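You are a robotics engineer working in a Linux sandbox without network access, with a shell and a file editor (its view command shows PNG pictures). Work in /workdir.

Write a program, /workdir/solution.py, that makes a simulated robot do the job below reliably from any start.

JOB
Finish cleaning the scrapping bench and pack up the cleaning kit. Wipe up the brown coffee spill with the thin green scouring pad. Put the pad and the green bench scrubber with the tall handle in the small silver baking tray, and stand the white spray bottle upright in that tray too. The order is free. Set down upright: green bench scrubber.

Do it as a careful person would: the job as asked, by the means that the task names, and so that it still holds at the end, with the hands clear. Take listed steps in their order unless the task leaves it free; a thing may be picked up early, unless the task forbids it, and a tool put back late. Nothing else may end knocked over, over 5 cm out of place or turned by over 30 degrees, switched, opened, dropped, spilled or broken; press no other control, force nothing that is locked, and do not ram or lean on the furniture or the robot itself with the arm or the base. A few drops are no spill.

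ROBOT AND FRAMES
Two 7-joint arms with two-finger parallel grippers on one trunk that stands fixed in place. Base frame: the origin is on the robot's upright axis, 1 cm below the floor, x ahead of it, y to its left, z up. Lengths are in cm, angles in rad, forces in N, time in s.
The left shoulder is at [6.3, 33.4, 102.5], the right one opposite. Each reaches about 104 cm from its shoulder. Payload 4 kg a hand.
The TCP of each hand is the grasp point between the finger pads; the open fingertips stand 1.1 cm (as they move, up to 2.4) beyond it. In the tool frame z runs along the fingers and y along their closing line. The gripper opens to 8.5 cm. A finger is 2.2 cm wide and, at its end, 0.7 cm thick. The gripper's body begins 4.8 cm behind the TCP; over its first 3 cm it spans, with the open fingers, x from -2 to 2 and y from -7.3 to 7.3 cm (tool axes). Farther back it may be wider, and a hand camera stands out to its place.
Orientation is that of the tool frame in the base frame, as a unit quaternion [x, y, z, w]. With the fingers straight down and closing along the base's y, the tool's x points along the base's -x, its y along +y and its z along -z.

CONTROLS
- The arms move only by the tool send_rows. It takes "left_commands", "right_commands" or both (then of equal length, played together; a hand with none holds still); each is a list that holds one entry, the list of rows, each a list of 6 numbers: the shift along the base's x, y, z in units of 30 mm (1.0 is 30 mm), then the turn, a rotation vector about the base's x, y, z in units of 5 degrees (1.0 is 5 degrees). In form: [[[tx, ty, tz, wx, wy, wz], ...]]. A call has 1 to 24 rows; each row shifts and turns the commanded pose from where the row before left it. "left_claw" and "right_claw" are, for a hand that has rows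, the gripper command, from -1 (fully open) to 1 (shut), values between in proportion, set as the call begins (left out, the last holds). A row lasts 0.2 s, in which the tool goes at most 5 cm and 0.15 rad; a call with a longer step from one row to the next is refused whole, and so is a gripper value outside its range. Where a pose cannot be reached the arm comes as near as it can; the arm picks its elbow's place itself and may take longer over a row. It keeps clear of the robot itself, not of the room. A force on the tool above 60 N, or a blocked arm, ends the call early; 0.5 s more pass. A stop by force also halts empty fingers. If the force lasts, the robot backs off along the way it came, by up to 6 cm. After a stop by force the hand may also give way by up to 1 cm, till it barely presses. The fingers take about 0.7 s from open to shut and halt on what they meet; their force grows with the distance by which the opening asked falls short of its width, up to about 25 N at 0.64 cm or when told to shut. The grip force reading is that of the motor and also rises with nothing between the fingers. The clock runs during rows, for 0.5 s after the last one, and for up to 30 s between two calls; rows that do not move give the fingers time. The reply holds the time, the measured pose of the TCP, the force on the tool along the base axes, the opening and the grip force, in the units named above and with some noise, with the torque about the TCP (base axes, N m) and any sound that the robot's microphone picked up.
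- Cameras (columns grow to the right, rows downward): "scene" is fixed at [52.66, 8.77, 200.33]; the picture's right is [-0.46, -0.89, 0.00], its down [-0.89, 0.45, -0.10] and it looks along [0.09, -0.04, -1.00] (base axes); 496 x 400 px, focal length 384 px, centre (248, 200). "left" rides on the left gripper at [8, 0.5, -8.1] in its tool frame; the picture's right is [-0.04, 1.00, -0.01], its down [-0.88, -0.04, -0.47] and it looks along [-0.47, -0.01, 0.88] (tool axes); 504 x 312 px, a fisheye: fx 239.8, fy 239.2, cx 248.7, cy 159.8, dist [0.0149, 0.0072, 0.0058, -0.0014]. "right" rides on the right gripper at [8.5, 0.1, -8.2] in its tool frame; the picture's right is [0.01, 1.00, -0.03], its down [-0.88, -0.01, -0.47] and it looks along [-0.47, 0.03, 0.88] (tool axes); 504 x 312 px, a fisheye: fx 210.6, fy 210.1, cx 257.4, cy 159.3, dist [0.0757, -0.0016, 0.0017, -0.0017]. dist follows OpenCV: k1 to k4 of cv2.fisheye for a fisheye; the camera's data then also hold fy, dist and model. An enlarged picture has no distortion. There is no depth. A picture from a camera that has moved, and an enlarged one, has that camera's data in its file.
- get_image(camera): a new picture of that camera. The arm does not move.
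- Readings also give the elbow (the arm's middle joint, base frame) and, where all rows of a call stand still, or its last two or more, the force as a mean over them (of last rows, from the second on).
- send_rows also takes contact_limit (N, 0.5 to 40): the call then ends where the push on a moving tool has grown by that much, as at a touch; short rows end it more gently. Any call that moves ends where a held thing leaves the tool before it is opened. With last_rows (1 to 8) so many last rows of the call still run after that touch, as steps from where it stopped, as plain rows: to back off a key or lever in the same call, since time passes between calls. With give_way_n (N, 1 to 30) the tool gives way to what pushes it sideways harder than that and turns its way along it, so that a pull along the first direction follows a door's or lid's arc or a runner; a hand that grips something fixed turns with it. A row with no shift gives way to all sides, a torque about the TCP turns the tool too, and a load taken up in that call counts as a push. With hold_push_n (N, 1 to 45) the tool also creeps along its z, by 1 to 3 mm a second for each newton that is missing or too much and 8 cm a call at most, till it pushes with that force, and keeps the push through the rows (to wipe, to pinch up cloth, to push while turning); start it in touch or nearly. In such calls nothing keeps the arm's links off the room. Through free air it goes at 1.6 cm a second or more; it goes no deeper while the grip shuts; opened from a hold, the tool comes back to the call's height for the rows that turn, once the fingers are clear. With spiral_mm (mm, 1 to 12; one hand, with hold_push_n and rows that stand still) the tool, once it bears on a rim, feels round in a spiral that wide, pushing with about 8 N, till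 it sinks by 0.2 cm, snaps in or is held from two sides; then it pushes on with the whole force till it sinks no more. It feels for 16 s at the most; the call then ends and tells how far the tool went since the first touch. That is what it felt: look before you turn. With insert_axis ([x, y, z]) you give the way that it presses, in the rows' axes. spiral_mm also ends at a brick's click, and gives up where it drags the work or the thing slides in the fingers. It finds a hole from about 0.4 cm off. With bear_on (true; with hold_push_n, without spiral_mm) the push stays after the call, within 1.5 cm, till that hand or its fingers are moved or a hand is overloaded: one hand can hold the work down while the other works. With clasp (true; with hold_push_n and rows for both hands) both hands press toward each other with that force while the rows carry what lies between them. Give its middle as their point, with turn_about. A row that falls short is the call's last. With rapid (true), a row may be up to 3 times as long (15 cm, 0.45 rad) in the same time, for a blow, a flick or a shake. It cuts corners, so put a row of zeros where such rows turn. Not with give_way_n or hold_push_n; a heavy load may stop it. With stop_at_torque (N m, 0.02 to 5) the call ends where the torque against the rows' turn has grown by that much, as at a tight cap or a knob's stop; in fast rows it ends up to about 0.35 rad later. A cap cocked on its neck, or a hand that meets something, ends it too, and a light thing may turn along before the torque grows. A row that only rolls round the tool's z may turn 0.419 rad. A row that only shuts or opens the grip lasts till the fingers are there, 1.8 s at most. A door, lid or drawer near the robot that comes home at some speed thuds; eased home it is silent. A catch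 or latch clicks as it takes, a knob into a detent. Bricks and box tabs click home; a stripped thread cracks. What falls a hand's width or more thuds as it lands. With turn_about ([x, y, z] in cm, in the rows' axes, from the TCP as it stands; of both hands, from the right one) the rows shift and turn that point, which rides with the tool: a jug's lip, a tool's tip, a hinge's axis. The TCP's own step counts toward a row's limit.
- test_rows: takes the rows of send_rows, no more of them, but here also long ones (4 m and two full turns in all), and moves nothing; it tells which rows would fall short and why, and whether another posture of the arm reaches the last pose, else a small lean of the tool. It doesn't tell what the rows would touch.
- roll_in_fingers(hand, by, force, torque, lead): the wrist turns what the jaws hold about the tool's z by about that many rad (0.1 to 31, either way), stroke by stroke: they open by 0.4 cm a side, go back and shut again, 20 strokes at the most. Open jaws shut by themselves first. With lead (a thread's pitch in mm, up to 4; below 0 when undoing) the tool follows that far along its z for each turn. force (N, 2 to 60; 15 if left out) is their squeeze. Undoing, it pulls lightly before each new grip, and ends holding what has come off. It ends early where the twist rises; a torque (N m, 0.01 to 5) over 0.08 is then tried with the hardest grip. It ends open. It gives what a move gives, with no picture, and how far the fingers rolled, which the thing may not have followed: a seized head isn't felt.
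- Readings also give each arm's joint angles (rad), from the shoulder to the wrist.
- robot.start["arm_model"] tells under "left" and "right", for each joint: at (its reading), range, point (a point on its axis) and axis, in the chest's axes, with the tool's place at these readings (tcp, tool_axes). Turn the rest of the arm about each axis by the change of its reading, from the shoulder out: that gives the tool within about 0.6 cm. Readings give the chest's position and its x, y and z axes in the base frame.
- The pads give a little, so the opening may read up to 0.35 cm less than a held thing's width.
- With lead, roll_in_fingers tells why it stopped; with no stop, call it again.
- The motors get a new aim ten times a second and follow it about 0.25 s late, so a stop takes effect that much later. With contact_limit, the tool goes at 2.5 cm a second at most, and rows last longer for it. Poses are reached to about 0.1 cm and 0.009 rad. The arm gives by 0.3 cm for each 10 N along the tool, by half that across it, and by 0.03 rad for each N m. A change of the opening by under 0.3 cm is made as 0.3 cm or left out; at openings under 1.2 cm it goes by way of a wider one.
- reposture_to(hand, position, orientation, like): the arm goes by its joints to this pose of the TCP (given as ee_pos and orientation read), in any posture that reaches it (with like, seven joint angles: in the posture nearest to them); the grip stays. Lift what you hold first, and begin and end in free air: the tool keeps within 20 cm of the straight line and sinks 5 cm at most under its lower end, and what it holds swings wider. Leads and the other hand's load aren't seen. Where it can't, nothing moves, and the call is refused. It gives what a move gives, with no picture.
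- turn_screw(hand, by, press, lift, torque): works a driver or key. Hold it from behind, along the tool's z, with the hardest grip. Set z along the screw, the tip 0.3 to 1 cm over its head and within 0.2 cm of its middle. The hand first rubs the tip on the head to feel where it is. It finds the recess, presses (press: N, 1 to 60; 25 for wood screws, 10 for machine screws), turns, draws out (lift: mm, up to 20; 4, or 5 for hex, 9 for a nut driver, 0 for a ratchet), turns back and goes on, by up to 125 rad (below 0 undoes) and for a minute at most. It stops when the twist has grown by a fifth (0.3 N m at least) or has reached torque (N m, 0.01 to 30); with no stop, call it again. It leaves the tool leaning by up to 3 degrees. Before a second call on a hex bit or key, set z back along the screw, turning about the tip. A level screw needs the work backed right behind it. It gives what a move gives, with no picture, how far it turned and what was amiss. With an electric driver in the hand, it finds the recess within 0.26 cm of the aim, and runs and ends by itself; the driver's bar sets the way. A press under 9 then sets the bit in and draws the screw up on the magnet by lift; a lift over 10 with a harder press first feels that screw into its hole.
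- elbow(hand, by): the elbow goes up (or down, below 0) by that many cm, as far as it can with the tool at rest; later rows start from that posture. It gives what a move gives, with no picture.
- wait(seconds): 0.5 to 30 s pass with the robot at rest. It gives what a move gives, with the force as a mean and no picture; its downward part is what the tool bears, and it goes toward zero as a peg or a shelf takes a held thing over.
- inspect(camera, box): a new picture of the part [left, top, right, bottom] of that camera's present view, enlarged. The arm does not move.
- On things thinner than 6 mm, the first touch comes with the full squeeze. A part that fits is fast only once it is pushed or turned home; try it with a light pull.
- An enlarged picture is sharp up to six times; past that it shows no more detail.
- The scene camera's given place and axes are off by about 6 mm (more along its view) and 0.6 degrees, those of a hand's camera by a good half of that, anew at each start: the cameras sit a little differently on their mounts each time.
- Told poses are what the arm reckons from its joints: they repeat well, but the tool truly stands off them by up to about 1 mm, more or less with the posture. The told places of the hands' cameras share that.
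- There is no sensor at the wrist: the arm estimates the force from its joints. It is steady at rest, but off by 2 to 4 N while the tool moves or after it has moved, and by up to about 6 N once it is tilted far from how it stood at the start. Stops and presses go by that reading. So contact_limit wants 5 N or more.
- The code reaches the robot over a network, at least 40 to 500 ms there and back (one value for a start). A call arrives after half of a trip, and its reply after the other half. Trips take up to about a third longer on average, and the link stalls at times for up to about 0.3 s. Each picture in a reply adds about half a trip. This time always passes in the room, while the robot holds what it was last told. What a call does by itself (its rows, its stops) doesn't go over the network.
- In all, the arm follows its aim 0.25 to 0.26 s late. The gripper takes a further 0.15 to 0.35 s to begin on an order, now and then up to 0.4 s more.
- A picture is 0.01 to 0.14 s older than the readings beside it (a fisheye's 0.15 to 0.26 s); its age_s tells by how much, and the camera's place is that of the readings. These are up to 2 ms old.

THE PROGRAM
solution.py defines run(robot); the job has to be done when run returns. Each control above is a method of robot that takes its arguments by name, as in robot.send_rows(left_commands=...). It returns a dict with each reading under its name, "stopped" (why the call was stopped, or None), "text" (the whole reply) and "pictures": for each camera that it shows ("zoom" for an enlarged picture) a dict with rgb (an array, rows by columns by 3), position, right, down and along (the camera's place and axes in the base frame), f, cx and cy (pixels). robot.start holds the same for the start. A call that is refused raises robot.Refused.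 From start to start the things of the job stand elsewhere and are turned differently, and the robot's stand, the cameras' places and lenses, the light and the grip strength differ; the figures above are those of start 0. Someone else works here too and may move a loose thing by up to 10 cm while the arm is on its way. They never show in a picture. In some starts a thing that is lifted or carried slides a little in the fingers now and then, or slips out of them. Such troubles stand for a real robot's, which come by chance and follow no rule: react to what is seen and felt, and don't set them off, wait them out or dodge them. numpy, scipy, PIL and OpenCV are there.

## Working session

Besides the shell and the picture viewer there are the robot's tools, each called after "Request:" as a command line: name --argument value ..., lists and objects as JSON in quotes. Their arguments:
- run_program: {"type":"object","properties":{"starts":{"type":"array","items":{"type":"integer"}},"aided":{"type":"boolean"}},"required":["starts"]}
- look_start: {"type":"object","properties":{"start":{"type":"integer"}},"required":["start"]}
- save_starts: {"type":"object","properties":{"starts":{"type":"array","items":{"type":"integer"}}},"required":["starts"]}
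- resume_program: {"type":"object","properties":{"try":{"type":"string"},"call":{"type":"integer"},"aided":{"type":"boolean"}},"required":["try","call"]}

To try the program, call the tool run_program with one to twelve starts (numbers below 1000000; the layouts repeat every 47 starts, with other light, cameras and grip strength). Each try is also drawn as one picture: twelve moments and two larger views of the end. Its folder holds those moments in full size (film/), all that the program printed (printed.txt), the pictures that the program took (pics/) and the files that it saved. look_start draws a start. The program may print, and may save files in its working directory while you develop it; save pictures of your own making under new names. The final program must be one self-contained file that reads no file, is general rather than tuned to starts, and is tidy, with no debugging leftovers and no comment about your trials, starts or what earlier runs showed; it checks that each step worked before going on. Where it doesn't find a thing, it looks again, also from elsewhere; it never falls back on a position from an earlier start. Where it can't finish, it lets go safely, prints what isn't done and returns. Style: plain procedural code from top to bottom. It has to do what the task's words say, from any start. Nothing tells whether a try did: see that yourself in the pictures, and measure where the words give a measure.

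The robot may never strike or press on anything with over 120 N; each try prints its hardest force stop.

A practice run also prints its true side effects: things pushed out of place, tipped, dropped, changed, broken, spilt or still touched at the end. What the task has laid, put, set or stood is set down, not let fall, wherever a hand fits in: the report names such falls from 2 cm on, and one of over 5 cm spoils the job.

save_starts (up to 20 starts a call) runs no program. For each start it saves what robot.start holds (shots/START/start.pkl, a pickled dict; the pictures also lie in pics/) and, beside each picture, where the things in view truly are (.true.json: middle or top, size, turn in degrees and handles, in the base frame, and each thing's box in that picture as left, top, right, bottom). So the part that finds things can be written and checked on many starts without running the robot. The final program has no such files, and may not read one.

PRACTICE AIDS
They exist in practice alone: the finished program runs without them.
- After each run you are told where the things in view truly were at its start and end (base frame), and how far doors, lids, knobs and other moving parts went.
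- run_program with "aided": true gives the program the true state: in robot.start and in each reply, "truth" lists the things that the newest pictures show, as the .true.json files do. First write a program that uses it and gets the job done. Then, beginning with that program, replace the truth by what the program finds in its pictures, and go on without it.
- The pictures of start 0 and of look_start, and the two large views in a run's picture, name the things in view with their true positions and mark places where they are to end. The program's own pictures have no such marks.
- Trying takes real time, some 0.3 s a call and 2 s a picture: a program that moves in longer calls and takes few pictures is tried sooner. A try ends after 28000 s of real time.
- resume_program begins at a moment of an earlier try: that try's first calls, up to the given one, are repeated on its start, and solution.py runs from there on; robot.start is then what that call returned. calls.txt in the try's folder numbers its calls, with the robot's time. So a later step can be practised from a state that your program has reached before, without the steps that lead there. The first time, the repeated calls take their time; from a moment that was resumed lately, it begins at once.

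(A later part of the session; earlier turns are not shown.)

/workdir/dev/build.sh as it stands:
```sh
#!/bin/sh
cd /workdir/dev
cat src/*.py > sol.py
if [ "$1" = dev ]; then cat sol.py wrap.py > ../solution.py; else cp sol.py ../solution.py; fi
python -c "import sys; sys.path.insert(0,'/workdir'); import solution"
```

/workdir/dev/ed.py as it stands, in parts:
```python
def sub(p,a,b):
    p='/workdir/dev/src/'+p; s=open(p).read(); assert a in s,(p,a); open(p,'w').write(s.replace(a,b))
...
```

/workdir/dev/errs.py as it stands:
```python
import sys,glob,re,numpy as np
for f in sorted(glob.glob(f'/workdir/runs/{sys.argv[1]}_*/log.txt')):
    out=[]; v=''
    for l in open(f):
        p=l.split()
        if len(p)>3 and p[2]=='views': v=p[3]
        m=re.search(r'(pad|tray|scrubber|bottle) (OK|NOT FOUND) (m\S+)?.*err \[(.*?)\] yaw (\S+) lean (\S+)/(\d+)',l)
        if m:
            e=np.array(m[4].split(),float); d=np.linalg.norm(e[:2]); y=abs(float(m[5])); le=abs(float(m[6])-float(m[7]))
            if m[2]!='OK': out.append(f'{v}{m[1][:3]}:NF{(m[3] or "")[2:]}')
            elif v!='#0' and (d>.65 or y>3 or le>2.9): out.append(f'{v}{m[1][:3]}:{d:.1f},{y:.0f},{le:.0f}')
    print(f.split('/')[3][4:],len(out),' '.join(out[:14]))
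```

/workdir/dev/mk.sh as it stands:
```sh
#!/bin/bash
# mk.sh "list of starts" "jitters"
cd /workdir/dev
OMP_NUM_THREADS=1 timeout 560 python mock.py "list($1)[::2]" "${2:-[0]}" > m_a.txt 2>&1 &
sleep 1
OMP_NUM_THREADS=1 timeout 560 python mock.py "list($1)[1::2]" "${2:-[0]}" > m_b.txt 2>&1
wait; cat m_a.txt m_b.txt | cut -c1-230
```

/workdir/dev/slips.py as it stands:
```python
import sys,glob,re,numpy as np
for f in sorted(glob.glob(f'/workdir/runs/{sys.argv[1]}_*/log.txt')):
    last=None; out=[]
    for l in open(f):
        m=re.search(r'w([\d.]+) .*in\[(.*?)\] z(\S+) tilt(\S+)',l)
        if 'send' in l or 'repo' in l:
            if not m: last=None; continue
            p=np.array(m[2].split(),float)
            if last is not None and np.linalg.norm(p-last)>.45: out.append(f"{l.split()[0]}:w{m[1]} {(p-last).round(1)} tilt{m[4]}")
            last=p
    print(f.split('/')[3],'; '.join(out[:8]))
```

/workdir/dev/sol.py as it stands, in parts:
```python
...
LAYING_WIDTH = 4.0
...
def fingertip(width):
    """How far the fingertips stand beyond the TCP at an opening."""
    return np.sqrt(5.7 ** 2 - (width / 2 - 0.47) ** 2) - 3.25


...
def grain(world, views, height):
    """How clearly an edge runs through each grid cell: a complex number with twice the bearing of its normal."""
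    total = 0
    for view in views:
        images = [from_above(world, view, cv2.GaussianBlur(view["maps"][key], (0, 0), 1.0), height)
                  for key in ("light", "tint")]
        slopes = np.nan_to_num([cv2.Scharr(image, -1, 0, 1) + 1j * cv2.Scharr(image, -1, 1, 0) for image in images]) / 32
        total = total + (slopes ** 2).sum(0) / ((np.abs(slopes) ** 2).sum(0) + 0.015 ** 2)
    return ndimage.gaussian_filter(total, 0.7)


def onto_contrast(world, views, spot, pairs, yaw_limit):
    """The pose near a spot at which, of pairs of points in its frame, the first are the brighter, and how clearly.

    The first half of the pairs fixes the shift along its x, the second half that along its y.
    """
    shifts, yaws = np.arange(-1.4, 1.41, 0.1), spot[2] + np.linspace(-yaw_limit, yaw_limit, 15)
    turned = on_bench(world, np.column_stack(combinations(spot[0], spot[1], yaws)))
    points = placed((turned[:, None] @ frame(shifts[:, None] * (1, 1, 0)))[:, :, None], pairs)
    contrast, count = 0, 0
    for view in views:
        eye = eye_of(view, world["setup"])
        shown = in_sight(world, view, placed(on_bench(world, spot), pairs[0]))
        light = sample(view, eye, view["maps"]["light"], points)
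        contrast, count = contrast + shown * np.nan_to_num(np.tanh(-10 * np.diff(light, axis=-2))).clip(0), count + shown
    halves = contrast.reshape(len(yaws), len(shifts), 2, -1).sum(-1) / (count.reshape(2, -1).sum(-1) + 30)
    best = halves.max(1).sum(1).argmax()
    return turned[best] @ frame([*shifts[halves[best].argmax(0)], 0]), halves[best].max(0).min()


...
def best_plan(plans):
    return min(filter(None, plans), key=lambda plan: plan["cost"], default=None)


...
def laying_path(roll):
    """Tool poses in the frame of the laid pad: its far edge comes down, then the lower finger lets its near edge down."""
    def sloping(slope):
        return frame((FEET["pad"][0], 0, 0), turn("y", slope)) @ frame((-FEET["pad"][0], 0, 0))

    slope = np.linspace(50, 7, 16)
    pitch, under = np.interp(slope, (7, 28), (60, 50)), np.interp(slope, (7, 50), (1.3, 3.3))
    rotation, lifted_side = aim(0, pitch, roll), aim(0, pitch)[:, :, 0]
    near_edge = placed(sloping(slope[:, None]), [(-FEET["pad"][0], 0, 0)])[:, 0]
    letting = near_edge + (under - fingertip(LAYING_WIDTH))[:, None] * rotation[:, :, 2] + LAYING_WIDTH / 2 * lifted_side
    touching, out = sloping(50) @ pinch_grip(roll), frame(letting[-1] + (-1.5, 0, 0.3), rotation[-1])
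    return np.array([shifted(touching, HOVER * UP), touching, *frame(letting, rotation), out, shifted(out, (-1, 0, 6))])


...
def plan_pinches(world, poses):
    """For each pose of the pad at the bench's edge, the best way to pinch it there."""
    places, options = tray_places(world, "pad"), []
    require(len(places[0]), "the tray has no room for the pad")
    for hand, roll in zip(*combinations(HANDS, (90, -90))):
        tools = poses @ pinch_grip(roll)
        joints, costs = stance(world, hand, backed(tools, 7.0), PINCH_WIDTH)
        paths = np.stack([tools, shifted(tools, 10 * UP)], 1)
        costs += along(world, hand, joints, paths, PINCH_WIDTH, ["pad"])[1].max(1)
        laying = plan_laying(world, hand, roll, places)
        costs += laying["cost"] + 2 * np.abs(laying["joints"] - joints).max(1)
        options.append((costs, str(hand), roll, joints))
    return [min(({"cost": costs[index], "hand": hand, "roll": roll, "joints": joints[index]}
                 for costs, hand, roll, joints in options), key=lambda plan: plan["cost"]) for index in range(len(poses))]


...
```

```bash
cd /workdir/dev && cat ed.py && cat > tq.py <<'P'
from ed import *
sub('57_lines.py', """        slopes = np.nan_to_num([cv2.Scharr(image, -1, 0, 1) + 1j * cv2.Scharr(image, -1, 1, 0) for image in images]) / 32
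""", """        slopes = [(cv2.Scharr(image, -1, 0, 1) + 1j * cv2.Scharr(image, -1, 1, 0)) / 32 for image in images]
        slopes = np.nan_to_num(slopes)
""")
sub('57_lines.py', """        contrast, count = contrast + shown * np.nan_to_num(np.tanh(-10 * np.diff(light, axis=-2))).clip(0), count + shown
""", """        contrast = contrast + shown * np.nan_to_num(np.tanh(-10 * np.diff(light, axis=-2))).clip(0)
        count = count + shown
""")
sub('70_pad.py', '''"""Tool poses in the frame of the laid pad: its far edge comes down, then the lower finger lets its near edge down."""''',
 '''"""Tool poses in the laid pad's frame: its far edge comes down, then the lower finger lets its near edge down."""''')
sub('70_pad.py', """    letting = near_edge + (under - fingertip(LAYING_WIDTH))[:, None] * rotation[:, :, 2] + LAYING_WIDTH / 2 * lifted_side
""", """    ahead = (under - fingertip(LAYING_WIDTH))[:, None] * rotation[:, :, 2]
    letting = near_edge + ahead + LAYING_WIDTH / 2 * lifted_side
""")
sub('70_pad.py', """        options.append((costs, str(hand), roll, joints))
    return [min(({"cost": costs[index], "hand": hand, "roll": roll, "joints": joints[index]}
                 for costs, hand, roll, joints in options), key=lambda plan: plan["cost"]) for index in range(len(poses))]
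""", """        options.append([{"cost": cost, "hand": str(hand), "roll": roll, "joints": angles}
                        for cost, angles in zip(costs, joints)])
    return [best_plan(plans) for plans in zip(*options)]
""")
P
python tq.py && ./build.sh && awk 'length>120' sol.py; cat wrap.py; cat mock.py
```

```text
def sub(p,a,b):
    p='/workdir/dev/src/'+p; s=open(p).read(); assert a in s,(p,a); open(p,'w').write(s.replace(a,b))
def cut(p,a,b,new):
    p='/workdir/dev/src/'+p; s=open(p).read(); i=s.index(a); j=s.index(b,i+1) if b else len(s); open(p,'w').write(s[:i]+new+s[j:])


# ================================================================ DEV WRAPPER (logging only)
import pickle as _pk, traceback as _tb
_run = run; _LIMIT = 800
_D = {"truth": {}, "log": [], "shots": [], "world": None, "t": 0.0, "pics": [], "calls": 0}
def _log(*a):
    _D["log"].append("%4d %6.1f " % (_D["calls"], _D["t"]) + " ".join(str(x) for x in a))
def _f(v, p=1): return "[" + " ".join("%.*f" % (p, x) for x in np.ravel(v)) + "]"
def _err(name, pose):
    t = _D["truth"].get(name)
    if not t or "yaw" not in t: return "no truth"
    h = {"pad": 0.45, "tray": 1.0, "scrubber": 10.2, "bottle": 13.5}[name]
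    c = placed(pose, [(-0.3 if name == "bottle" else 0, 0, h)])[0]
    return "err %s yaw %.1f lean %.1f/%s" % (_f(c - t["centre"]), wrap(spot_of(pose)[2] - t["yaw"], 180 if name in ("pad", "tray") else 360), lean(pose), t.get("tilt"))
def _inhand(rep):
    w = _D["world"]
    if not w or not w["load"]: return ""
    t, h = _D["truth"].get(w["load"]["name"]), w["load"]["hand"]
    if not t: return ""
    T = tool_now({"readings": rep}, h)
    return "in%s z%.1f tilt%s" % (_f(placed(np.linalg.inv(T), [t["centre"]])[0]), t["centre"][2] - w["setup"][18], t.get("tilt"))
class _R:
    def __init__(s, r): s.r = r; s.start = r.start; s.Refused = r.Refused; s.note(r.start)
    def note(s, rep):
        for t in rep.get("truth", []) or []:
            n = t["name"].split()[-1]
            if "centre" in t:
                o, w = _D["truth"].get(n), _D["world"]; _D["truth"][n] = t
                if o and w and n in FEET and n != w["load"].get("name") and not (n == "pad" and w["pressing"]) and length(np.subtract(o["centre"], t["centre"])) > 0.35:
                    _log("MOVED", n, _f(np.subtract(t["centre"], o["centre"])), t.get("tilt"))
        _D["t"] = rep.get("t", _D["t"])
    def __getattr__(s, k):
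        def f(**kw):
            _D["calls"] += 1
            if _D["t"] > _LIMIT: raise KeyboardInterrupt("time abort")
            try: rep = getattr(s.r, k)(**kw)
            except s.Refused as e:
                _log("REFUSED", k, e, _f(kw.get("like", []), 2), _f(_D.get(kw.get("hand"), []), 2)); raise
            s.note(rep)
            if k in ("get_image", "inspect"):
                for c, p in rep["pictures"].items():
                    _D["pics"].append((kw["camera"], {**p, "rgb": cv2.imencode(".png", p["rgb"])[1]}))
            else:
                h = kw.get("hand") or ("left" if "left_commands" in kw else "right")
                extra = {a: round(b, 2) for a, b in kw.items() if isinstance(b, (int, float))}
                _log(" ", k[:4], h[0], len(kw.get(h + "_commands", [[]])[0]) or "", _f(rep[h + "_ee_pos"]), "F" + _f(rep[h + "_contact_force"], 0), "w%.2f" % rep[h + "_width"], extra or "", (rep["stopped"] or "")[:60], _inhand(rep))
                _D[h] = rep[h + "_joint angles"]
            return rep
        return f
def _wrap(name, after=None):
    g = globals()[name]
    def f(*a, **kw):
        if after is None: _log(name, *[x if isinstance(x, str) else x.__name__ for x in a if isinstance(x, str) or type(x) is type(_log)])
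        out = g(*a, **kw)
        if after: after(out, *a)
        return out
    f.__name__ = name
    globals()[name] = f
def _state(w): return _pk.loads(_pk.dumps({k: ({a: b for a, b in v.items() if a != "pictures"} if k == "readings" else v) for k, v in w.items() if k != "models"}))
def _views(out, robot, w, *a):
    _D["world"] = w
    _D["shots"].append({"world": _state(w), "pics": _D["pics"], "truth": dict(_D["truth"]), "t": _D["t"], "call": _D["calls"]}); _D["pics"] = []
    _log("views #%d" % (len(_D["shots"]) - 1), len(out))
def _fit(out, *a): _D.setdefault("fits", []).append(out)
def _loc(out, w, name, views, *a):
    fits = _D.pop("fits", [])
    m = "m%.2f" % max(fits, key=lambda x: x["evidence"])["match"] if fits else ""
    _log("   ", name, "OK" if out else "NOT FOUND", m, *([_f(spot_of(w["poses"][name])), _err(name, w["poses"][name])] if name in w["poses"] else []))
def _locl(out, w, views, *a): _loc(out, w, w["load"]["name"], views)
for _n in ("wipe_spill", "pack_pad", "pinch_pad", "lay_pad", "take_hold", "set_down", "press_pad", "drag", "slide_pad", "survey", "let_go", "stand_up", "step_away", "nudge_pad", "set_aside", "set_upright"):
    if _n in globals(): _wrap(_n)
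_wrap("take_views", _views); _wrap("fit", _fit); _wrap("locate", _loc); _wrap("locate_fallen", _loc); _wrap("draw_back", lambda out, r, w, h, n, way: _loc(out, w, n, None))
_print = print
def print(*a):
    _log("PRINT", *a); _print("%.0f" % _D["t"], *a)
def run(robot):
    t0 = time.process_time()
    if not robot.start.get('pictures'):
        robot.start['pictures']=robot.get_image(camera='scene')['pictures']; _log('resumed')
    try: _run(_R(robot))
    except BaseException:
        _log(_tb.format_exc()); _print(_tb.format_exc()[-400:] if "Keyb" not in _tb.format_exc() else _tb.format_exc()[-12:])
    finally:
        _print("t %.0f cpu %.0f" % (_D["t"], time.process_time() - t0))
        open("log.txt", "w").write("\n".join(_D["log"]) + "\n"); _pk.dump(_D["shots"], open("shots.pkl", "wb"))
"""Kinematic stand-in for the robot with true poses in place of the cameras."""
import sys,glob,time,pickle,traceback
open('/workdir/dev/sol.py','w').write(''.join(open(f).read() for f in sorted(glob.glob('/workdir/dev/src/*.py'))))
import sol as S, util as U, numpy as np
from sol import *
np.set_printoptions(suppress=True,precision=1,linewidth=200)
MODELS=build_models(); S.build_model=lambda p:next(MODELS[n] for n in PARTS if PARTS[n] is p)
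HANDLE_HOLD=HANDLE_TOP-5.2*HANDLE_AXIS
def layout(i):
    try: L=pickle.load(open('layouts.pkl','rb'))
    except Exception: L={}
    if i not in L:
        s,T=U.shot(i); w=first_world(s); w['setup'][18]=z=T['tray']['foot_top_z'][0]
        for n in FEET: T[n].setdefault('foot_top_z',[z,0]); w['poses'][n]=on_bench(w,spot_of(U.truepose(T,n)))
        v=[make_view(w,c,s['pictures'][c]) for c in CAMERAS]; locate_bench(w,v); sp=find_spill(w,v[:1])
        if sp is None or len(sp)<20: sp=find_spill(w,v)
        L[i]=(w['poses'],sp,z); pickle.dump(L,open('layouts.pkl','wb'))
    return L[i]
class Robot:
    class Refused(Exception): pass
    def __init__(s,i,jit=0):
        s.start,_=U.shot(i); s.r={k:v for k,v in s.start.items() if k!='pictures'}; s.r['stopped']=None
        P,s.spill,s.z=layout(i); s.P=dict(P); s.arms={h:read_arm(s.start,h) for h in HANDS}; s.held=None; s.log=[]; s.pics=0; s.worst={}
        if jit:
            g=np.random.default_rng(jit*100+i)
            for n in PARTS:
                for _ in range(99):
                    sp=spot_of(s.P[n])+g.uniform(3,10)*heading(g.uniform(0,360))+g.uniform(-180,180)*UP; d=offsets_from(P['bench'],sp)[0]
                    if min(foot_gap(n,sp,o,spot_of(s.P[o])) for o in FEET if o!=n)>2 and 10<d<58-extent(n,sp,spot_of(P['bench'])[2]) and length((s.spill-sp)[:,:2]).min()>10 and min(length((sp-a['shoulder'])[:2]) for a in s.arms.values())<97:
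                        s.P[n]=frame([*sp[:2],s.z],turn('z',sp[2])); break
    def put(s,h,q):
        old=frame(s.r[h+'_ee_pos'],Rotation.from_quat(s.r[h+'_orientation']).as_matrix()); T=chain(s.arms[h],q)[2]; w=min(s.r[h+'_width'],8.5)
        s.r.update({h+'_joint angles':q,h+'_ee_pos':T[:3,3],h+'_orientation':Rotation.from_matrix(T[:3,:3]).as_quat()})
        if s.held and s.held[0]==h: s.P[s.held[1]]=T@s.held[2]
        elif s.onpad(old,w) and s.onpad(T,w):
            a=spot_of(s.P['pad']); b=spot_of(T@np.linalg.inv(old)@s.P['pad']); d=b-a; d[2]=wrap(d[2]); b=a+d*(.93,.93,.75 if w>6 else .5)
            s.P['pad']=frame([*b[:2],s.P['pad'][2,3]],turn('z',b[2])); s.spill=s.spill[(np.abs(offsets_from(s.P['pad'],s.spill))>(7,4.5)).any(1)]; s.dragged=getattr(s,'dragged',0)+length(d[:2])
            g=min(foot_gap('pad',b,o,spot_of(s.P[o])) for o in FEET if o!='pad'); s.worst['slide']=min(s.worst.get('slide',9),g)
        c,r=balls(s.arms[h],q,w)
        if s.held and s.held[0]==h and s.held[1] in TALL and s.P[s.held[1]][2,3]>s.z+1.5: s.worst['tq']=min(s.worst.get('tq',9),1+spare_torque(s.arms[h],q,WEIGHTS[s.held[1]]))
        if s.held and s.held[0]==h: k=placed(s.P[s.held[1]],MODELS[s.held[1]]['points'][::5]); c=np.vstack([c,k]); r=np.r_[r,np.zeros(len(k))]
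        for n in TALL:
            if (s.held and s.held[1]==n) or length(np.cross(placed(s.P[n],[HANDLE_HOLD if n=='scrubber' else (0,0,18.3)])[0]-T[:3,3],T[:3,2]))<2: continue
            l=placed(np.linalg.inv(s.P[n]),c); g=min((length(np.maximum(np.maximum(lo-l,l-hi),0))-r).min() for lo,hi in np.array(BOXES[n])); s.worst[n[:3]]=min(s.worst.get(n[:3],9),g)
    def onpad(s,T,w):
        m,ins=fingers_on_pad(s.P['pad'],T[None],w); return T[2,2]<-.4 and ins[0]>-.3 and m[0,2]<s.P['pad'][2,3]+1.0
    def send_rows(s,contact_limit=None,**kw):
        h='left' if 'left_commands' in kw else 'right'; s.r=dict(s.r,stopped=None); s.r['t']+=.7
        T=frame(s.r[h+'_ee_pos'],Rotation.from_quat(s.r[h+'_orientation']).as_matrix())
        if h+'_claw' in kw:
            w=(1-kw[h+'_claw'])*4.25; s.r['t']+=.8
            if w<.1:
                for n,p,ww in (('pad',(6.5,0,.45),.47),('pad',(-6.5,0,.45),.47),('scrubber',HANDLE_HOLD,2.2),('bottle',(0,0,18.3),3)):
                    if length(placed(s.P[n],[p])[0]-T[:3,3])<2.2: s.held=(h,n,np.linalg.inv(T)@s.P[n]); w=ww; g=np.linalg.inv(s.held[2]); s.log.append(f'{n[:3]}:{h[0]}'+('%d'%abs(bearing(g[:3,2])) if n=='bottle' else ''))
            elif s.held and s.held[0]==h:
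                n=s.held[1]; s.held=None; sp=spot_of(s.P[n])
                if n=='pad': e=np.sign(-s.P[n][2,0]); sp[:2]=(placed(s.P[n],[(7.5*e,0,0)])[0]-7.5*e*heading(sp[2]))[:2]
                s.P[n]=frame([*sp[:2],s.z+.35*over_tray({'poses':s.P},s.P[n])],turn('z',sp[2]))
            s.r[h+'_width']=w
        for row in np.array(kw[h+'_commands'][0]):
            if length(row[:3])*3>5 or np.radians(length(row[3:])*5)>.15: raise s.Refused('long row')
            T=frame(T[:3,3]+3*row[:3],Rotation.from_rotvec(np.radians(5*row[3:])).as_matrix()@T[:3,:3]); s.r['t']+=.2
            q,miss=settle(s.arms[h],np.array(s.r[h+'_joint angles']),T,3)
            if miss>.3 or (q<s.arms[h]['range'][:,0]).any() or (q>s.arms[h]['range'][:,1]).any(): s.worst['LIMIT']=0
            s.put(h,q)
            if contact_limit and row[2]<0 and (s.onpad(T,s.r[h+'_width']) if not s.held else s.held[1]!='pad' and s.P[s.held[1]][2,3]<s.z+.35): s.r['stopped']='force'; break
        return s.r
    def wait(s,seconds): return s.r
    def reposture_to(s,hand,position,orientation,like):
        s.r=dict(s.r,stopped=None); q=np.array(s.r[hand+'_joint angles']); d=np.abs(like-q).max(); s.r['t']+=.8+2.9*d
        for j in np.linspace(q,like,int(d*25)+2): s.put(hand,j)
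        return s.r
def trial(i,jit=0,verbose=False):
    R=Robot(i,jit); S.RANDOM=np.random.default_rng(0); keep={k:getattr(S,k) for k in ('locate_bench','find_spill','brownness')}
    def tv(robot,world,cameras=CAMERAS): R.pics+=len(cameras); world['setup'][18]=R.z; R.w=world; return []
    def loc(w,n,v):
        if w['load'].get('name')==n: return ll(w,v)
        w['poses'][n]=R.P[n]; return True
    def ll(w,v): l=w['load']; w['poses'][l['name']]=tool_now(w,l['hand'])@np.linalg.inv(l['grip']); return True
    S.take_views=tv; S.locate=loc; S.fit_freely=lambda w,n,g,v:{'pose':R.P[n],'match':1}; S.locate_load=ll; S.locate_bench=lambda w,v:w['poses'].update(bench=R.P['bench']); S.find_spill=lambda w,v:R.spill; S.close_up=lambda *a:[]
    S.brownness=lambda w,v,c:(np.array([len(R.spill) and length(R.spill-x).min()<.1 for x in c],float),np.ones(len(c),bool))
    S.print=lambda *a:(R.log.append(' '.join(map(str,a))[:4 if a[0][:4]=='Done' else 60]),verbose and traceback.print_exc())
    t=time.process_time()
    try: S.run(R)
    except Exception: traceback.print_exc()
    for k,v in keep.items(): setattr(S,k,v)
    w={'poses':R.P}; gap=min([wall_gaps(w,n,spot_of(R.P[n])).min() for n in PARTS]+[foot_gap(a,spot_of(R.P[a]),b,spot_of(R.P[b])) for a in PARTS for b in PARTS if a<b])
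    print(f"{i}/{jit} t{R.r['t']:.0f} cpu{time.process_time()-t:.0f} pics{R.pics} drag{getattr(R,'dragged',0):.0f} gap{gap:.1f}",' '.join(f'{k}{v:.1f}' for k,v in R.worst.items() if v<1.2),'|',' '.join(R.log[:9]),flush=True)
    return R
if __name__=='__main__':
    for jit in eval(sys.argv[2]) if len(sys.argv)>2 else [0]:
        for i in eval(sys.argv[1]): trial(i,jit,len(sys.argv)>3)
def draw(w,P=None,k=3):
    P=P or w['poses']; im=np.full((int(125*k),int(190*k),3),255,np.uint8); px=lambda p:np.round(np.stack([(75-p[...,1])*k,(120-p[...,0])*k],-1)).astype(np.int32)
    for n in P:
        for lo,hi in BOXES[n]: cv2.polylines(im,[px(placed(P[n],[(lo[0],lo[1],0),(hi[0],lo[1],0),(hi[0],hi[1],0),(lo[0],hi[1],0)]))],True,{'pad':(0,120,0),'scrubber':(0,200,150),'bottle':(200,100,0)}.get(n,(90,90,90)))
    for h in HANDS:
        for c,r in zip(*balls_now(w,h)): cv2.circle(im,tuple(int(x) for x in px(c)),int(r*k),(200,200,255))
        cv2.circle(im,tuple(int(x) for x in px(w['arms'][h]['shoulder'])),80*k,(0,0,255))
    return im
```

```bash
cd /workdir/dev && ./mk.sh "range(30)" "[0]" | sort -n | cut -c1-150; ./build.sh dev
```

```text
0/0 t261 cpu14 pics100 drag82 gap1.2  | pad:l bot:r22 scr:r Done
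1/0 t292 cpu13 pics101 drag77 gap1.2  | pad:l scr:l bot:l90 Done
2/0 t336 cpu18 pics118 drag68 gap1.2  | pad:l scr:l bot:r142 bot:l150 Done
3/0 t301 cpu13 pics95 drag71 gap1.2 LIMIT0.0 | pad:r bot:r22 scr:r Done
4/0 t241 cpu13 pics93 drag73 gap0.5  | pad:l scr:l bot:r119 Done
5/0 t278 cpu11 pics98 drag79 gap1.2  | pad:l scr:l bot:r89 Done
6/0 t303 cpu13 pics107 drag86 gap1.2  | pad:l scr:l bot:r97 Done
7/0 t273 cpu12 pics90 drag63 gap1.2  | pad:l bot:l127 scr:l Done
8/0 t276 cpu11 pics96 drag64 gap1.2  | pad:r bot:r172 scr:l Done
9/0 t257 cpu9 pics99 drag65 gap1.2  | pad:l bot:l97 scr:r Done
10/0 t270 cpu15 pics99 drag61 gap0.5  | pad:l scr:r bot:r82 Done
11/0 t315 cpu17 pics117 drag90 gap1.2  | pad:r scr:l bot:r7 bot:r104 Done
12/0 t336 cpu20 pics118 drag95 gap0.3  | pad:l scr:r bot:r90 bot:l150 Done
13/0 t280 cpu13 pics100 drag74 gap1.2  | pad:l bot:l22 scr:r Done
14/0 t254 cpu11 pics87 drag70 gap1.2  | pad:r bot:l74 scr:r Done
15/0 t309 cpu15 pics102 drag89 gap1.2  | pad:r scr:r bot:r105 Done
16/0 t277 cpu10 pics92 drag78 gap1.2  | pad:r scr:r bot:r112 Done
17/0 t283 cpu13 pics98 drag75 gap1.2  | pad:l bot:l7 scr:l Done
18/0 t291 cpu11 pics100 drag74 gap1.2  | pad:l bot:l157 scr:r Done
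19/0 t273 cpu11 pics95 drag78 gap1.2 slide1.0 | pad:l bot:r142 scr:r Done
20/0 t245 cpu9 pics87 drag65 gap1.2  | pad:l bot:l172 scr:l Done
21/0 t305 cpu13 pics99 drag88 gap1.2 slide0.6 | pad:l bot:r142 scr:l Done
22/0 t302 cpu12 pics102 drag80 gap1.2  | pad:l bot:l119 scr:r Done
23/0 t281 cpu11 pics95 drag79 gap1.2  | pad:r bot:r127 scr:r Done
24/0 t271 cpu12 pics103 drag74 gap1.2  | pad:l scr:l bot:r127 Done
25/0 t290 cpu13 pics105 drag96 gap1.2  | pad:l bot:l22 scr:l Done
26/0 t336 cpu18 pics124 drag91 gap1.2  | pad:l scr:l bot:r172 bot:l97 Done
27/0 t272 cpu11 pics92 drag82 gap1.2  | pad:l scr:l bot:l97 Done
28/0 t303 cpu14 pics102 drag89 gap1.2  | pad:l bot:r7 scr:l Done
29/0 t243 cpu12 pics89 drag69 gap1.2  | pad:l scr:l bot:l112 Done
```

```bash
cd /workdir/runs && ls | awk -F_start '{a[$1]=a[$1]" "$2"("$2%47")"} END{for(k in a) print k, a[k]}' | sort; df -h /workdir | tail -1
```

```text
003  0(0)
004  4(4)
005  4(4)
006  4(4)
007  4(4)
008  4(4)
009  4(4)
010  4(4)
011  4(4)
012  4(4)
013  0(0) 1(1) 10(10) 12(12) 14(14) 16(16) 19(19) 21(21) 28(28) 3(3) 8(8) 9(9)
014  0(0) 2(2) 3(3) 5(5)
015  0(0) 1(1) 10(10) 12(12) 14(14) 17(17) 21(21) 24(24) 26(26) 28(28) 4(4) 5(5)
016  10(10)
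017  28(28)
018  11(11) 13(13) 2(2) 3(3) 6(6) 7(7) 8(8) 9(9)
019  1(1) 10(10) 11(11) 14(14) 15(15) 19(19) 21(21) 22(22) 25(25) 27(27) 29(29) 3(3)
020  49(2) 52(5) 54(7) 55(8) 56(9) 63(16) 65(18) 67(20)
021  49(2) 52(5) 54(7) 55(8) 56(9) 63(16) 65(18) 67(20)
022  67(20)
023  47(0) 53(6) 55(8) 63(16) 65(18) 66(19) 67(20) 70(23)
024  48(1) 55(8) 58(11) 63(16) 65(18) 66(19) 67(20) 70(23) 71(24) 73(26)
025  100(6) 101(7) 102(8) 103(9) 106(12) 107(13) 110(16) 111(17) 94(0) 96(2) 98(4) 99(5)
026  47(0) 49(2) 58(11) 65(18)
027  10(10) 3(3) 49(2) 53(6) 58(11) 67(20) 71(24) 96(2)
/dev/vda        252G  7.3G   74G   9% /
```

Request:
run_program --starts '[159,161,164,165,167,169,142,144,151,152,160,162]' --aided true

```text
start 159: the program ran to its end; ended at 352 s after 193 calls; force stops 0; side effects: none; picture: runs/028_start159/film.png
truly, at the start (base frame, cm): scouring pad middle [65.2, 8.6, 93.0], turned 20.0 degrees; baking tray middle [51.2, 36.9, 93.6], turned 69.0 degrees; bench scrubber middle [90.5, -19.7, 102.7], turned 97.0 degrees; sanitiser bottle middle [80.6, 37.2, 106.0], turned -88.0 degrees
truly, at the end (base frame, cm): scouring pad middle [49.6, 43.9, 93.4], turned 69.0 degrees; baking tray middle [51.2, 36.9, 93.6], turned 69.0 degrees; bench scrubber middle [48.3, 29.6, 103.1], turned 159.0 degrees; sanitiser bottle middle [58.6, 40.6, 106.4], turned -113.0 degrees; sanitiser bottle trigger middle [60.1, 44.0, 115.5], turned to -0.0 degrees (shut 0.0, open 20.0)
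truly, parts that move: mug cupboard right door turns from 0 (shut) to 105 (open) degrees: 0 at the start, 0 to 0 on the way, 0 at the end; sanitiser bottle trigger turns from 0 (shut) to 20 (open) degrees: -0 at the start, -0 to -0 on the way, -0 at the end; rinse tap lever turns from 0 (shut) to 60 (open) degrees: -0 at the start, -0 to -0 on the way, -0 at the end
350 Done: the spill is wiped up and the kit stands in the tray.
t 350 cpu 52

start 161: the program ran to its end; ended at 339 s after 188 calls; force stops 0; side effects: none; picture: runs/028_start161/film.png
truly, at the start (base frame, cm): scouring pad middle [77.3, -8.5, 93.1], turned 146.0 degrees; baking tray middle [63.6, 30.6, 93.7], turned -74.0 degrees; bench scrubber middle [87.9, 45.9, 102.8], turned -110.0 degrees; sanitiser bottle middle [93.7, 8.1, 106.2], turned 178.0 degrees
truly, at the end (base frame, cm): scouring pad middle [61.4, 24.3, 93.5], turned 106.0 degrees; baking tray middle [63.6, 30.7, 93.7], turned -74.0 degrees; bench scrubber middle [61.1, 38.8, 103.2], turned -164.0 degrees; sanitiser bottle middle [70.4, 26.2, 106.6], turned -73.0 degrees; sanitiser bottle trigger middle [69.4, 29.7, 115.6], turned to -0.0 degrees (shut 0.0, open 20.0)
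truly, parts that move: mug cupboard right door turns from 0 (shut) to 105 (open) degrees: 0 at the start, 0 to 0 on the way, 0 at the end; rinse tap lever turns from 0 (shut) to 60 (open) degrees: -0 at the start, -0 to -0 on the way, -0 at the end; sanitiser bottle trigger turns from 0 (shut) to 20 (open) degrees: -0 at the start, -0 to -0 on the way, -0 at the end; mug cupboard left door turns from 0 (shut) to 105 (open) degrees: 0 at the start, 0 to 0 on the way, 0 at the end; cloth cupboard right door turns from 0 (shut) to 105 (open) degrees: 0 at the start, 0 to 0 on the way, 0 at the end
338 Done: the spill is wiped up and the kit stands in the tray.
t 338 cpu 46

start 164: the program ran to its end; ended at 373 s after 192 calls; force stops 0; side effects: none; picture: runs/028_start164/film.png
truly, at the start (base frame, cm): scouring pad middle [54.7, -67.5, 93.1], turned 80.0 degrees; baking tray middle [65.2, -20.2, 93.6], turned 89.0 degrees; bench scrubber middle [93.1, -32.1, 102.8], turned -135.0 degrees; sanitiser bottle middle [59.5, -87.8, 106.1], turned -158.0 degrees
truly, at the end (base frame, cm): scouring pad middle [61.1, -14.3, 93.5], turned -91.0 degrees; baking tray middle [65.2, -20.2, 93.6], turned 89.0 degrees; bench scrubber middle [65.2, -28.1, 103.2], turned 179.0 degrees; sanitiser bottle middle [70.9, -13.9, 106.5], turned -90.0 degrees; sanitiser bottle trigger middle [71.0, -10.2, 115.6], turned to -0.0 degrees (shut 0.0, open 20.0)
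truly, parts that move: sanitiser bottle trigger turns from 0 (shut) to 20 (open) degrees: -0 at the start, -0 to -0 on the way, -0 at the end; cloth cupboard left door turns from 0 (shut) to 105 (open) degrees: 0 at the start, 0 to 0 on the way, 0 at the end
371 Done: the spill is wiped up and the kit stands in the tray.
t 371 cpu 51

start 165: the program ran to its end; ended at 423 s after 239 calls; force stops 0; side effects: none; picture: runs/028_start165/film.png
truly, at the start (base frame, cm): scouring pad middle [82.9, -3.6, 92.9], turned 114.0 degrees; baking tray middle [52.5, 29.3, 93.5], turned -19.0 degrees; bench scrubber middle [85.2, 27.5, 102.6], turned 91.0 degrees; sanitiser bottle middle [99.8, -11.4, 106.0], turned -137.0 degrees
truly, at the end (base frame, cm): scouring pad middle [56.5, 23.5, 93.3], turned 161.0 degrees; baking tray middle [52.5, 29.3, 93.5], turned -19.0 degrees; bench scrubber middle [45.2, 31.9, 103.0], turned 71.0 degrees; sanitiser bottle middle [60.6, 32.5, 106.4], turned 160.0 degrees; sanitiser bottle trigger middle [64.0, 31.3, 115.4], turned to -0.0 degrees (shut 0.0, open 20.0)
truly, parts that move: rinse tap lever turns from 0 (shut) to 60 (open) degrees: -0 at the start, -0 to -0 on the way, -0 at the end; sanitiser bottle trigger turns from 0 (shut) to 20 (open) degrees: -0 at the start, -0 to -0 on the way, -0 at the end
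423 Done: the spill is wiped up and the kit stands in the tray.
t 423 cpu 70

start 167: the program ran to its end; ended at 525 s after 262 calls; force stops 0; side effects: none; picture: runs/028_start167/film.png
truly, at the start (base frame, cm): scouring pad middle [89.1, 18.4, 93.0], turned -60.0 degrees; baking tray middle [62.0, 32.2, 93.5], turned 110.0 degrees; bench scrubber middle [85.2, 44.2, 102.7], turned 38.0 degrees; sanitiser bottle middle [97.0, -28.9, 106.0], turned -178.0 degrees
truly, at the end (base frame, cm): scouring pad middle [59.9, 25.6, 93.4], turned -70.0 degrees; baking tray middle [62.0, 32.2, 93.5], turned 110.0 degrees; bench scrubber middle [59.0, 40.2, 103.1], turned 20.0 degrees; sanitiser bottle middle [69.6, 28.4, 106.4], turned -70.0 degrees; sanitiser bottle trigger middle [68.3, 31.8, 115.4], turned to -0.0 degrees (shut 0.0, open 20.0)
truly, parts that move: rinse tap lever turns from 0 (shut) to 60 (open) degrees: -0 at the start, -0 to -0 on the way, -0 at the end; sanitiser bottle trigger turns from 0 (shut) to 20 (open) degrees: -0 at the start, -0 to -0 on the way, -0 at the end
523 Done: the spill is wiped up and the kit stands in the tray.
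t 523 cpu 71

start 169: the program ran to its end; ended at 513 s after 270 calls; force stops 0; side effects: none; picture: runs/028_start169/film.png
truly, at the start (base frame, cm): scouring pad middle [90.6, 14.9, 91.5], turned -26.0 degrees; baking tray middle [58.4, 23.4, 92.0], turned 1.0 degrees; bench scrubber middle [67.4, 54.2, 101.2], turned 79.0 degrees; sanitiser bottle middle [99.4, -17.7, 104.5], turned -11.0 degrees
truly, at the end (base frame, cm): scouring pad middle [64.7, 19.4, 91.9], turned 1.0 degrees; baking tray middle [58.5, 23.4, 92.0], turned 1.0 degrees; bench scrubber middle [50.6, 23.3, 101.6], turned 91.0 degrees; sanitiser bottle middle [65.0, 29.0, 104.9], turned -179.0 degrees; sanitiser bottle trigger middle [68.6, 29.1, 114.0], turned to -0.0 degrees (shut 0.0, open 20.0)
truly, parts that move: sanitiser bottle trigger turns from 0 (shut) to 20 (open) degrees: -0 at the start, -0 to -0 on the way, -0 at the end; mug cupboard right door turns from 0 (shut) to 105 (open) degrees: 0 at the start, 0 to 0 on the way, 0 at the end
512 Done: the spill is wiped up and the kit stands in the tray.
t 512 cpu 74

start 142: the program ran to its end; ended at 454 s after 212 calls; force stops 0; side effects: none; picture: runs/028_start142/film.png
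truly, at the start (base frame, cm): scouring pad middle [80.2, -16.8, 92.8], turned 96.0 degrees; baking tray middle [58.0, 39.5, 93.3], turned 124.0 degrees; bench scrubber middle [93.1, 14.9, 102.5], turned 38.0 degrees; sanitiser bottle middle [97.6, -5.2, 105.8], turned 79.0 degrees
truly, at the end (base frame, cm): scouring pad middle [57.7, 33.0, 93.2], turned 123.0 degrees; baking tray middle [58.0, 39.5, 93.3], turned 124.0 degrees; bench scrubber middle [53.5, 46.6, 102.9], turned 34.0 degrees; sanitiser bottle middle [66.4, 37.5, 106.2], turned 123.0 degrees; sanitiser bottle trigger middle [68.5, 34.4, 115.3], turned to -0.0 degrees (shut 0.0, open 20.0)
truly, parts that move: sanitiser bottle trigger turns from 0 (shut) to 20 (open) degrees: -0 at the start, -0 to -0 on the way, -0 at the end; rinse tap lever turns from 0 (shut) to 60 (open) degrees: -0 at the start, -0 to -0 on the way, -0 at the end
452 Done: the spill is wiped up and the kit stands in the tray.
t 452 cpu 56

start 144: the program ran to its end; ended at 500 s after 274 calls; force stops 0; side effects: none; picture: runs/028_start144/film.png
truly, at the start (base frame, cm): scouring pad middle [49.1, -73.5, 92.0], turned -89.0 degrees; baking tray middle [63.8, -29.0, 92.5], turned 155.0 degrees; bench scrubber middle [93.1, -36.6, 101.7], turned -20.0 degrees; sanitiser bottle middle [59.6, -86.2, 105.0], turned -33.0 degrees; sanitiser bottle trigger middle [56.5, -84.2, 114.1], turned to -0.0 degrees (shut 0.0, open 20.0)
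truly, at the end (base frame, cm): scouring pad middle [71.0, -27.7, 92.4], turned -23.0 degrees; baking tray middle [63.8, -29.0, 92.5], turned 155.0 degrees; bench scrubber middle [56.8, -26.1, 102.1], turned 65.0 degrees; sanitiser bottle middle [67.3, -36.7, 105.4], turned -25.0 degrees; sanitiser bottle trigger middle [64.0, -35.1, 114.5], turned to -0.0 degrees (shut 0.0, open 20.0)
truly, parts that move: sanitiser bottle trigger turns from 0 (shut) to 20 (open) degrees: -0 at the start, -0 to -0 on the way, -0 at the end; mug cupboard left door turns from 0 (shut) to 105 (open) degrees: 18.3 at the start, 18.3 to 18.3 on the way, 18.3 at the end
500 Done: the spill is wiped up and the kit stands in the tray.
t 500 cpu 70

start 151: the program ran to its end; ended at 410 s after 209 calls; force stops 0; side effects: none; picture: runs/028_start151/film.png
truly, at the start (base frame, cm): scouring pad middle [76.2, -22.0, 91.5], turned 13.0 degrees; baking tray middle [63.5, 27.1, 92.0], turned 25.0 degrees; bench scrubber middle [84.5, -1.7, 101.2], turned 97.0 degrees; sanitiser bottle middle [98.1, -31.4, 104.5], turned -58.0 degrees
truly, at the end (base frame, cm): scouring pad middle [66.5, 33.1, 91.9], turned 26.0 degrees; baking tray middle [63.5, 27.1, 92.0], turned 25.0 degrees; bench scrubber middle [68.9, 23.5, 101.6], turned -156.0 degrees; sanitiser bottle middle [53.6, 25.5, 104.9], turned -64.0 degrees; sanitiser bottle trigger middle [52.0, 28.8, 113.9], turned to -0.0 degrees (shut 0.0, open 20.0)
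truly, parts that move: sanitiser bottle trigger turns from 0 (shut) to 20 (open) degrees: -0 at the start, -0 to -0 on the way, -0 at the end; rinse tap lever turns from 0 (shut) to 60 (open) degrees: -0 at the start, -0 to -0 on the way, -0 at the end
409 Done: the spill is wiped up and the kit stands in the tray.
t 409 cpu 61

start 152: the program ran to its end; ended at 483 s after 222 calls; force stops 0; side effects: none; picture: runs/028_start152/film.png
truly, at the start (base frame, cm): scouring pad middle [91.1, -4.6, 91.8], turned 168.0 degrees; baking tray middle [64.2, 14.6, 92.3], turned 3.0 degrees; bench scrubber middle [88.2, 16.8, 101.5], turned -82.0 degrees; sanitiser bottle middle [80.1, -15.6, 104.8], turned 16.0 degrees; sanitiser bottle trigger middle [76.6, -16.6, 113.9], turned to -0.0 degrees (shut 0.0, open 20.0)
truly, at the end (base frame, cm): scouring pad middle [70.7, 10.9, 92.2], turned -178.0 degrees; baking tray middle [64.3, 14.6, 92.3], turned 3.0 degrees; bench scrubber middle [56.6, 14.3, 101.9], turned -87.0 degrees; sanitiser bottle middle [70.4, 20.4, 105.2], turned 3.0 degrees; sanitiser bottle trigger middle [66.8, 20.2, 114.3], turned to -0.0 degrees (shut 0.0, open 20.0)
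truly, parts that move: sanitiser bottle trigger turns from 0 (shut) to 20 (open) degrees: -0 at the start, -0 to -0 on the way, -0 at the end
481 Done: the spill is wiped up and the kit stands in the tray.
t 481 cpu 58

start 160: the program ran to its end; ended at 377 s after 208 calls; force stops 0; side effects: none; picture: runs/028_start160/film.png
truly, at the start (base frame, cm): scouring pad middle [91.2, -21.5, 92.7], turned 15.0 degrees; baking tray middle [58.5, 25.7, 93.2], turned -141.0 degrees; bench scrubber middle [85.2, 14.9, 102.4], turned -86.0 degrees; sanitiser bottle middle [85.4, -35.4, 105.7], turned 121.0 degrees
truly, at the end (base frame, cm): scouring pad middle [60.2, 32.2, 93.1], turned 39.0 degrees; baking tray middle [58.5, 25.7, 93.2], turned -141.0 degrees; bench scrubber middle [52.4, 20.8, 102.8], turned -50.0 degrees; sanitiser bottle middle [66.3, 25.9, 106.1], turned -141.0 degrees; sanitiser bottle trigger middle [69.2, 28.2, 115.1], turned to -0.0 degrees (shut 0.0, open 20.0)
truly, parts that move: sanitiser bottle trigger turns from 0 (shut) to 20 (open) degrees: -0 at the start, -0 to -0 on the way, -0 at the end
376 Done: the spill is wiped up and the kit stands in the tray.
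t 376 cpu 57

start 162: the program ran to its end; ended at 375 s after 206 calls; force stops 0; side effects: none; picture: runs/028_start162/film.png
truly, at the start (base frame, cm): scouring pad middle [100.3, -4.4, 93.2], turned -86.0 degrees; baking tray middle [63.4, 12.8, 93.7], turned -160.0 degrees; bench scrubber middle [92.2, 15.9, 102.9], turned 56.0 degrees; sanitiser bottle middle [83.5, -21.5, 106.2], turned 120.0 degrees
truly, at the end (base frame, cm): scouring pad middle [67.3, 18.4, 93.6], turned 20.0 degrees; baking tray middle [63.4, 12.8, 93.7], turned -160.0 degrees; bench scrubber middle [55.7, 10.0, 103.3], turned 110.0 degrees; sanitiser bottle middle [71.7, 9.9, 106.6], turned -160.0 degrees; sanitiser bottle trigger middle [75.1, 11.1, 115.6], turned to -0.0 degrees (shut 0.0, open 20.0)
truly, parts that move: sanitiser bottle trigger turns from 0 (shut) to 20 (open) degrees: -0 at the start, -0 to -0 on the way, -0 at the end
374 Done: the spill is wiped up and the kit stands in the tray.
t 374 cpu 54
```

```bash
cd /workdir/dev && cat ends.py; python ends.py 028; python slips.py 028; python errs.py 028 | cut -c1-200 | head -40
```

```text
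"""ends.py batch: first and last scene picture of each run, with the spill's place enlarged."""
import sys,glob,cv2,numpy as np
from scipy import ndimage
tiles=[]
for d in sorted(glob.glob(f'/workdir/runs/{sys.argv[1]}_*'),key=lambda s:int(s.split('start')[1])):
    f=sorted(glob.glob(d+'/film/*.png')); a,b=cv2.imread(f[0]),cv2.imread(f[-1])
    h=cv2.cvtColor(a,cv2.COLOR_BGR2HSV).astype(int); m=(h[...,0]>4)&(h[...,0]<22)&(h[...,1]>175)&(h[...,2]>25)
    l,n=ndimage.label(ndimage.binary_opening(m,iterations=1)); k=np.argmax(ndimage.sum(m,l,np.arange(1,n+1)))+1 if n else 0; y,x=map(int,ndimage.center_of_mass(l==k))
    crop=lambda im:cv2.resize(cv2.getRectSubPix(im,(64,64),(x,y)),(120,120),interpolation=cv2.INTER_CUBIC)
    t=np.hstack([cv2.resize(b,(298,240),interpolation=cv2.INTER_AREA),np.vstack([crop(a),crop(b)])]); cv2.putText(t,d.split('start')[1],(3,16),0,.55,(0,255,255),2); tiles.append(t)
tiles+=[tiles[0]*0]*(-len(tiles)%3)
cv2.imwrite('/tmp/v.png',np.vstack([np.hstack(tiles[i:i+3]) for i in range(0,len(tiles),3)]))
028_start142 
028_start144 181:w3.28 [-0.9  0.   0.2] tilt1; 240:w2.16 [-0.8 -0.2 -0.3] tilt4
028_start151 
028_start152 98:w0.48 [-0.1 -0.1  0.6] tilt62
028_start159 166:w2.16 [-0.4  0.1 -0.2] tilt1
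028_start160 
028_start161 
028_start162 
028_start164 
028_start165 
028_start167 114:w0.44 [0.2 0.1 0.5] tilt50; 187:w2.92 [-0.5  0.1 -0.4] tilt2
028_start169 
start142 0 
start144 18 #2tra:NF #6tra:NF #9tra:NF #12tra:NF #15tra:NF #17bot:0.2,3,0 #17tra:NF #21pad:NF.40 #21tra:NF #22pad:NF.17 #22bot:0.4,3,0 #23tra:NF #25tra:NF #28tra:NF
start151 2 #15pad:NF.41 #28bot:0.1,3,0
start152 1 #17pad:NF.25
start159 1 #14pad:NF.29
start160 3 #16pad:NF.18 #21bot:0.7,0,5 #22bot:0.6,0,3
start161 1 #16bot:0.4,2,3
start162 2 #17pad:NF.18 #22bot:0.6,0,4
start164 0 
start165 3 #2bot:0.3,4,0 #8bot:0.5,6,0 #14pad:NF.25
start167 0 
start169 1 #18pad:NF.23
```

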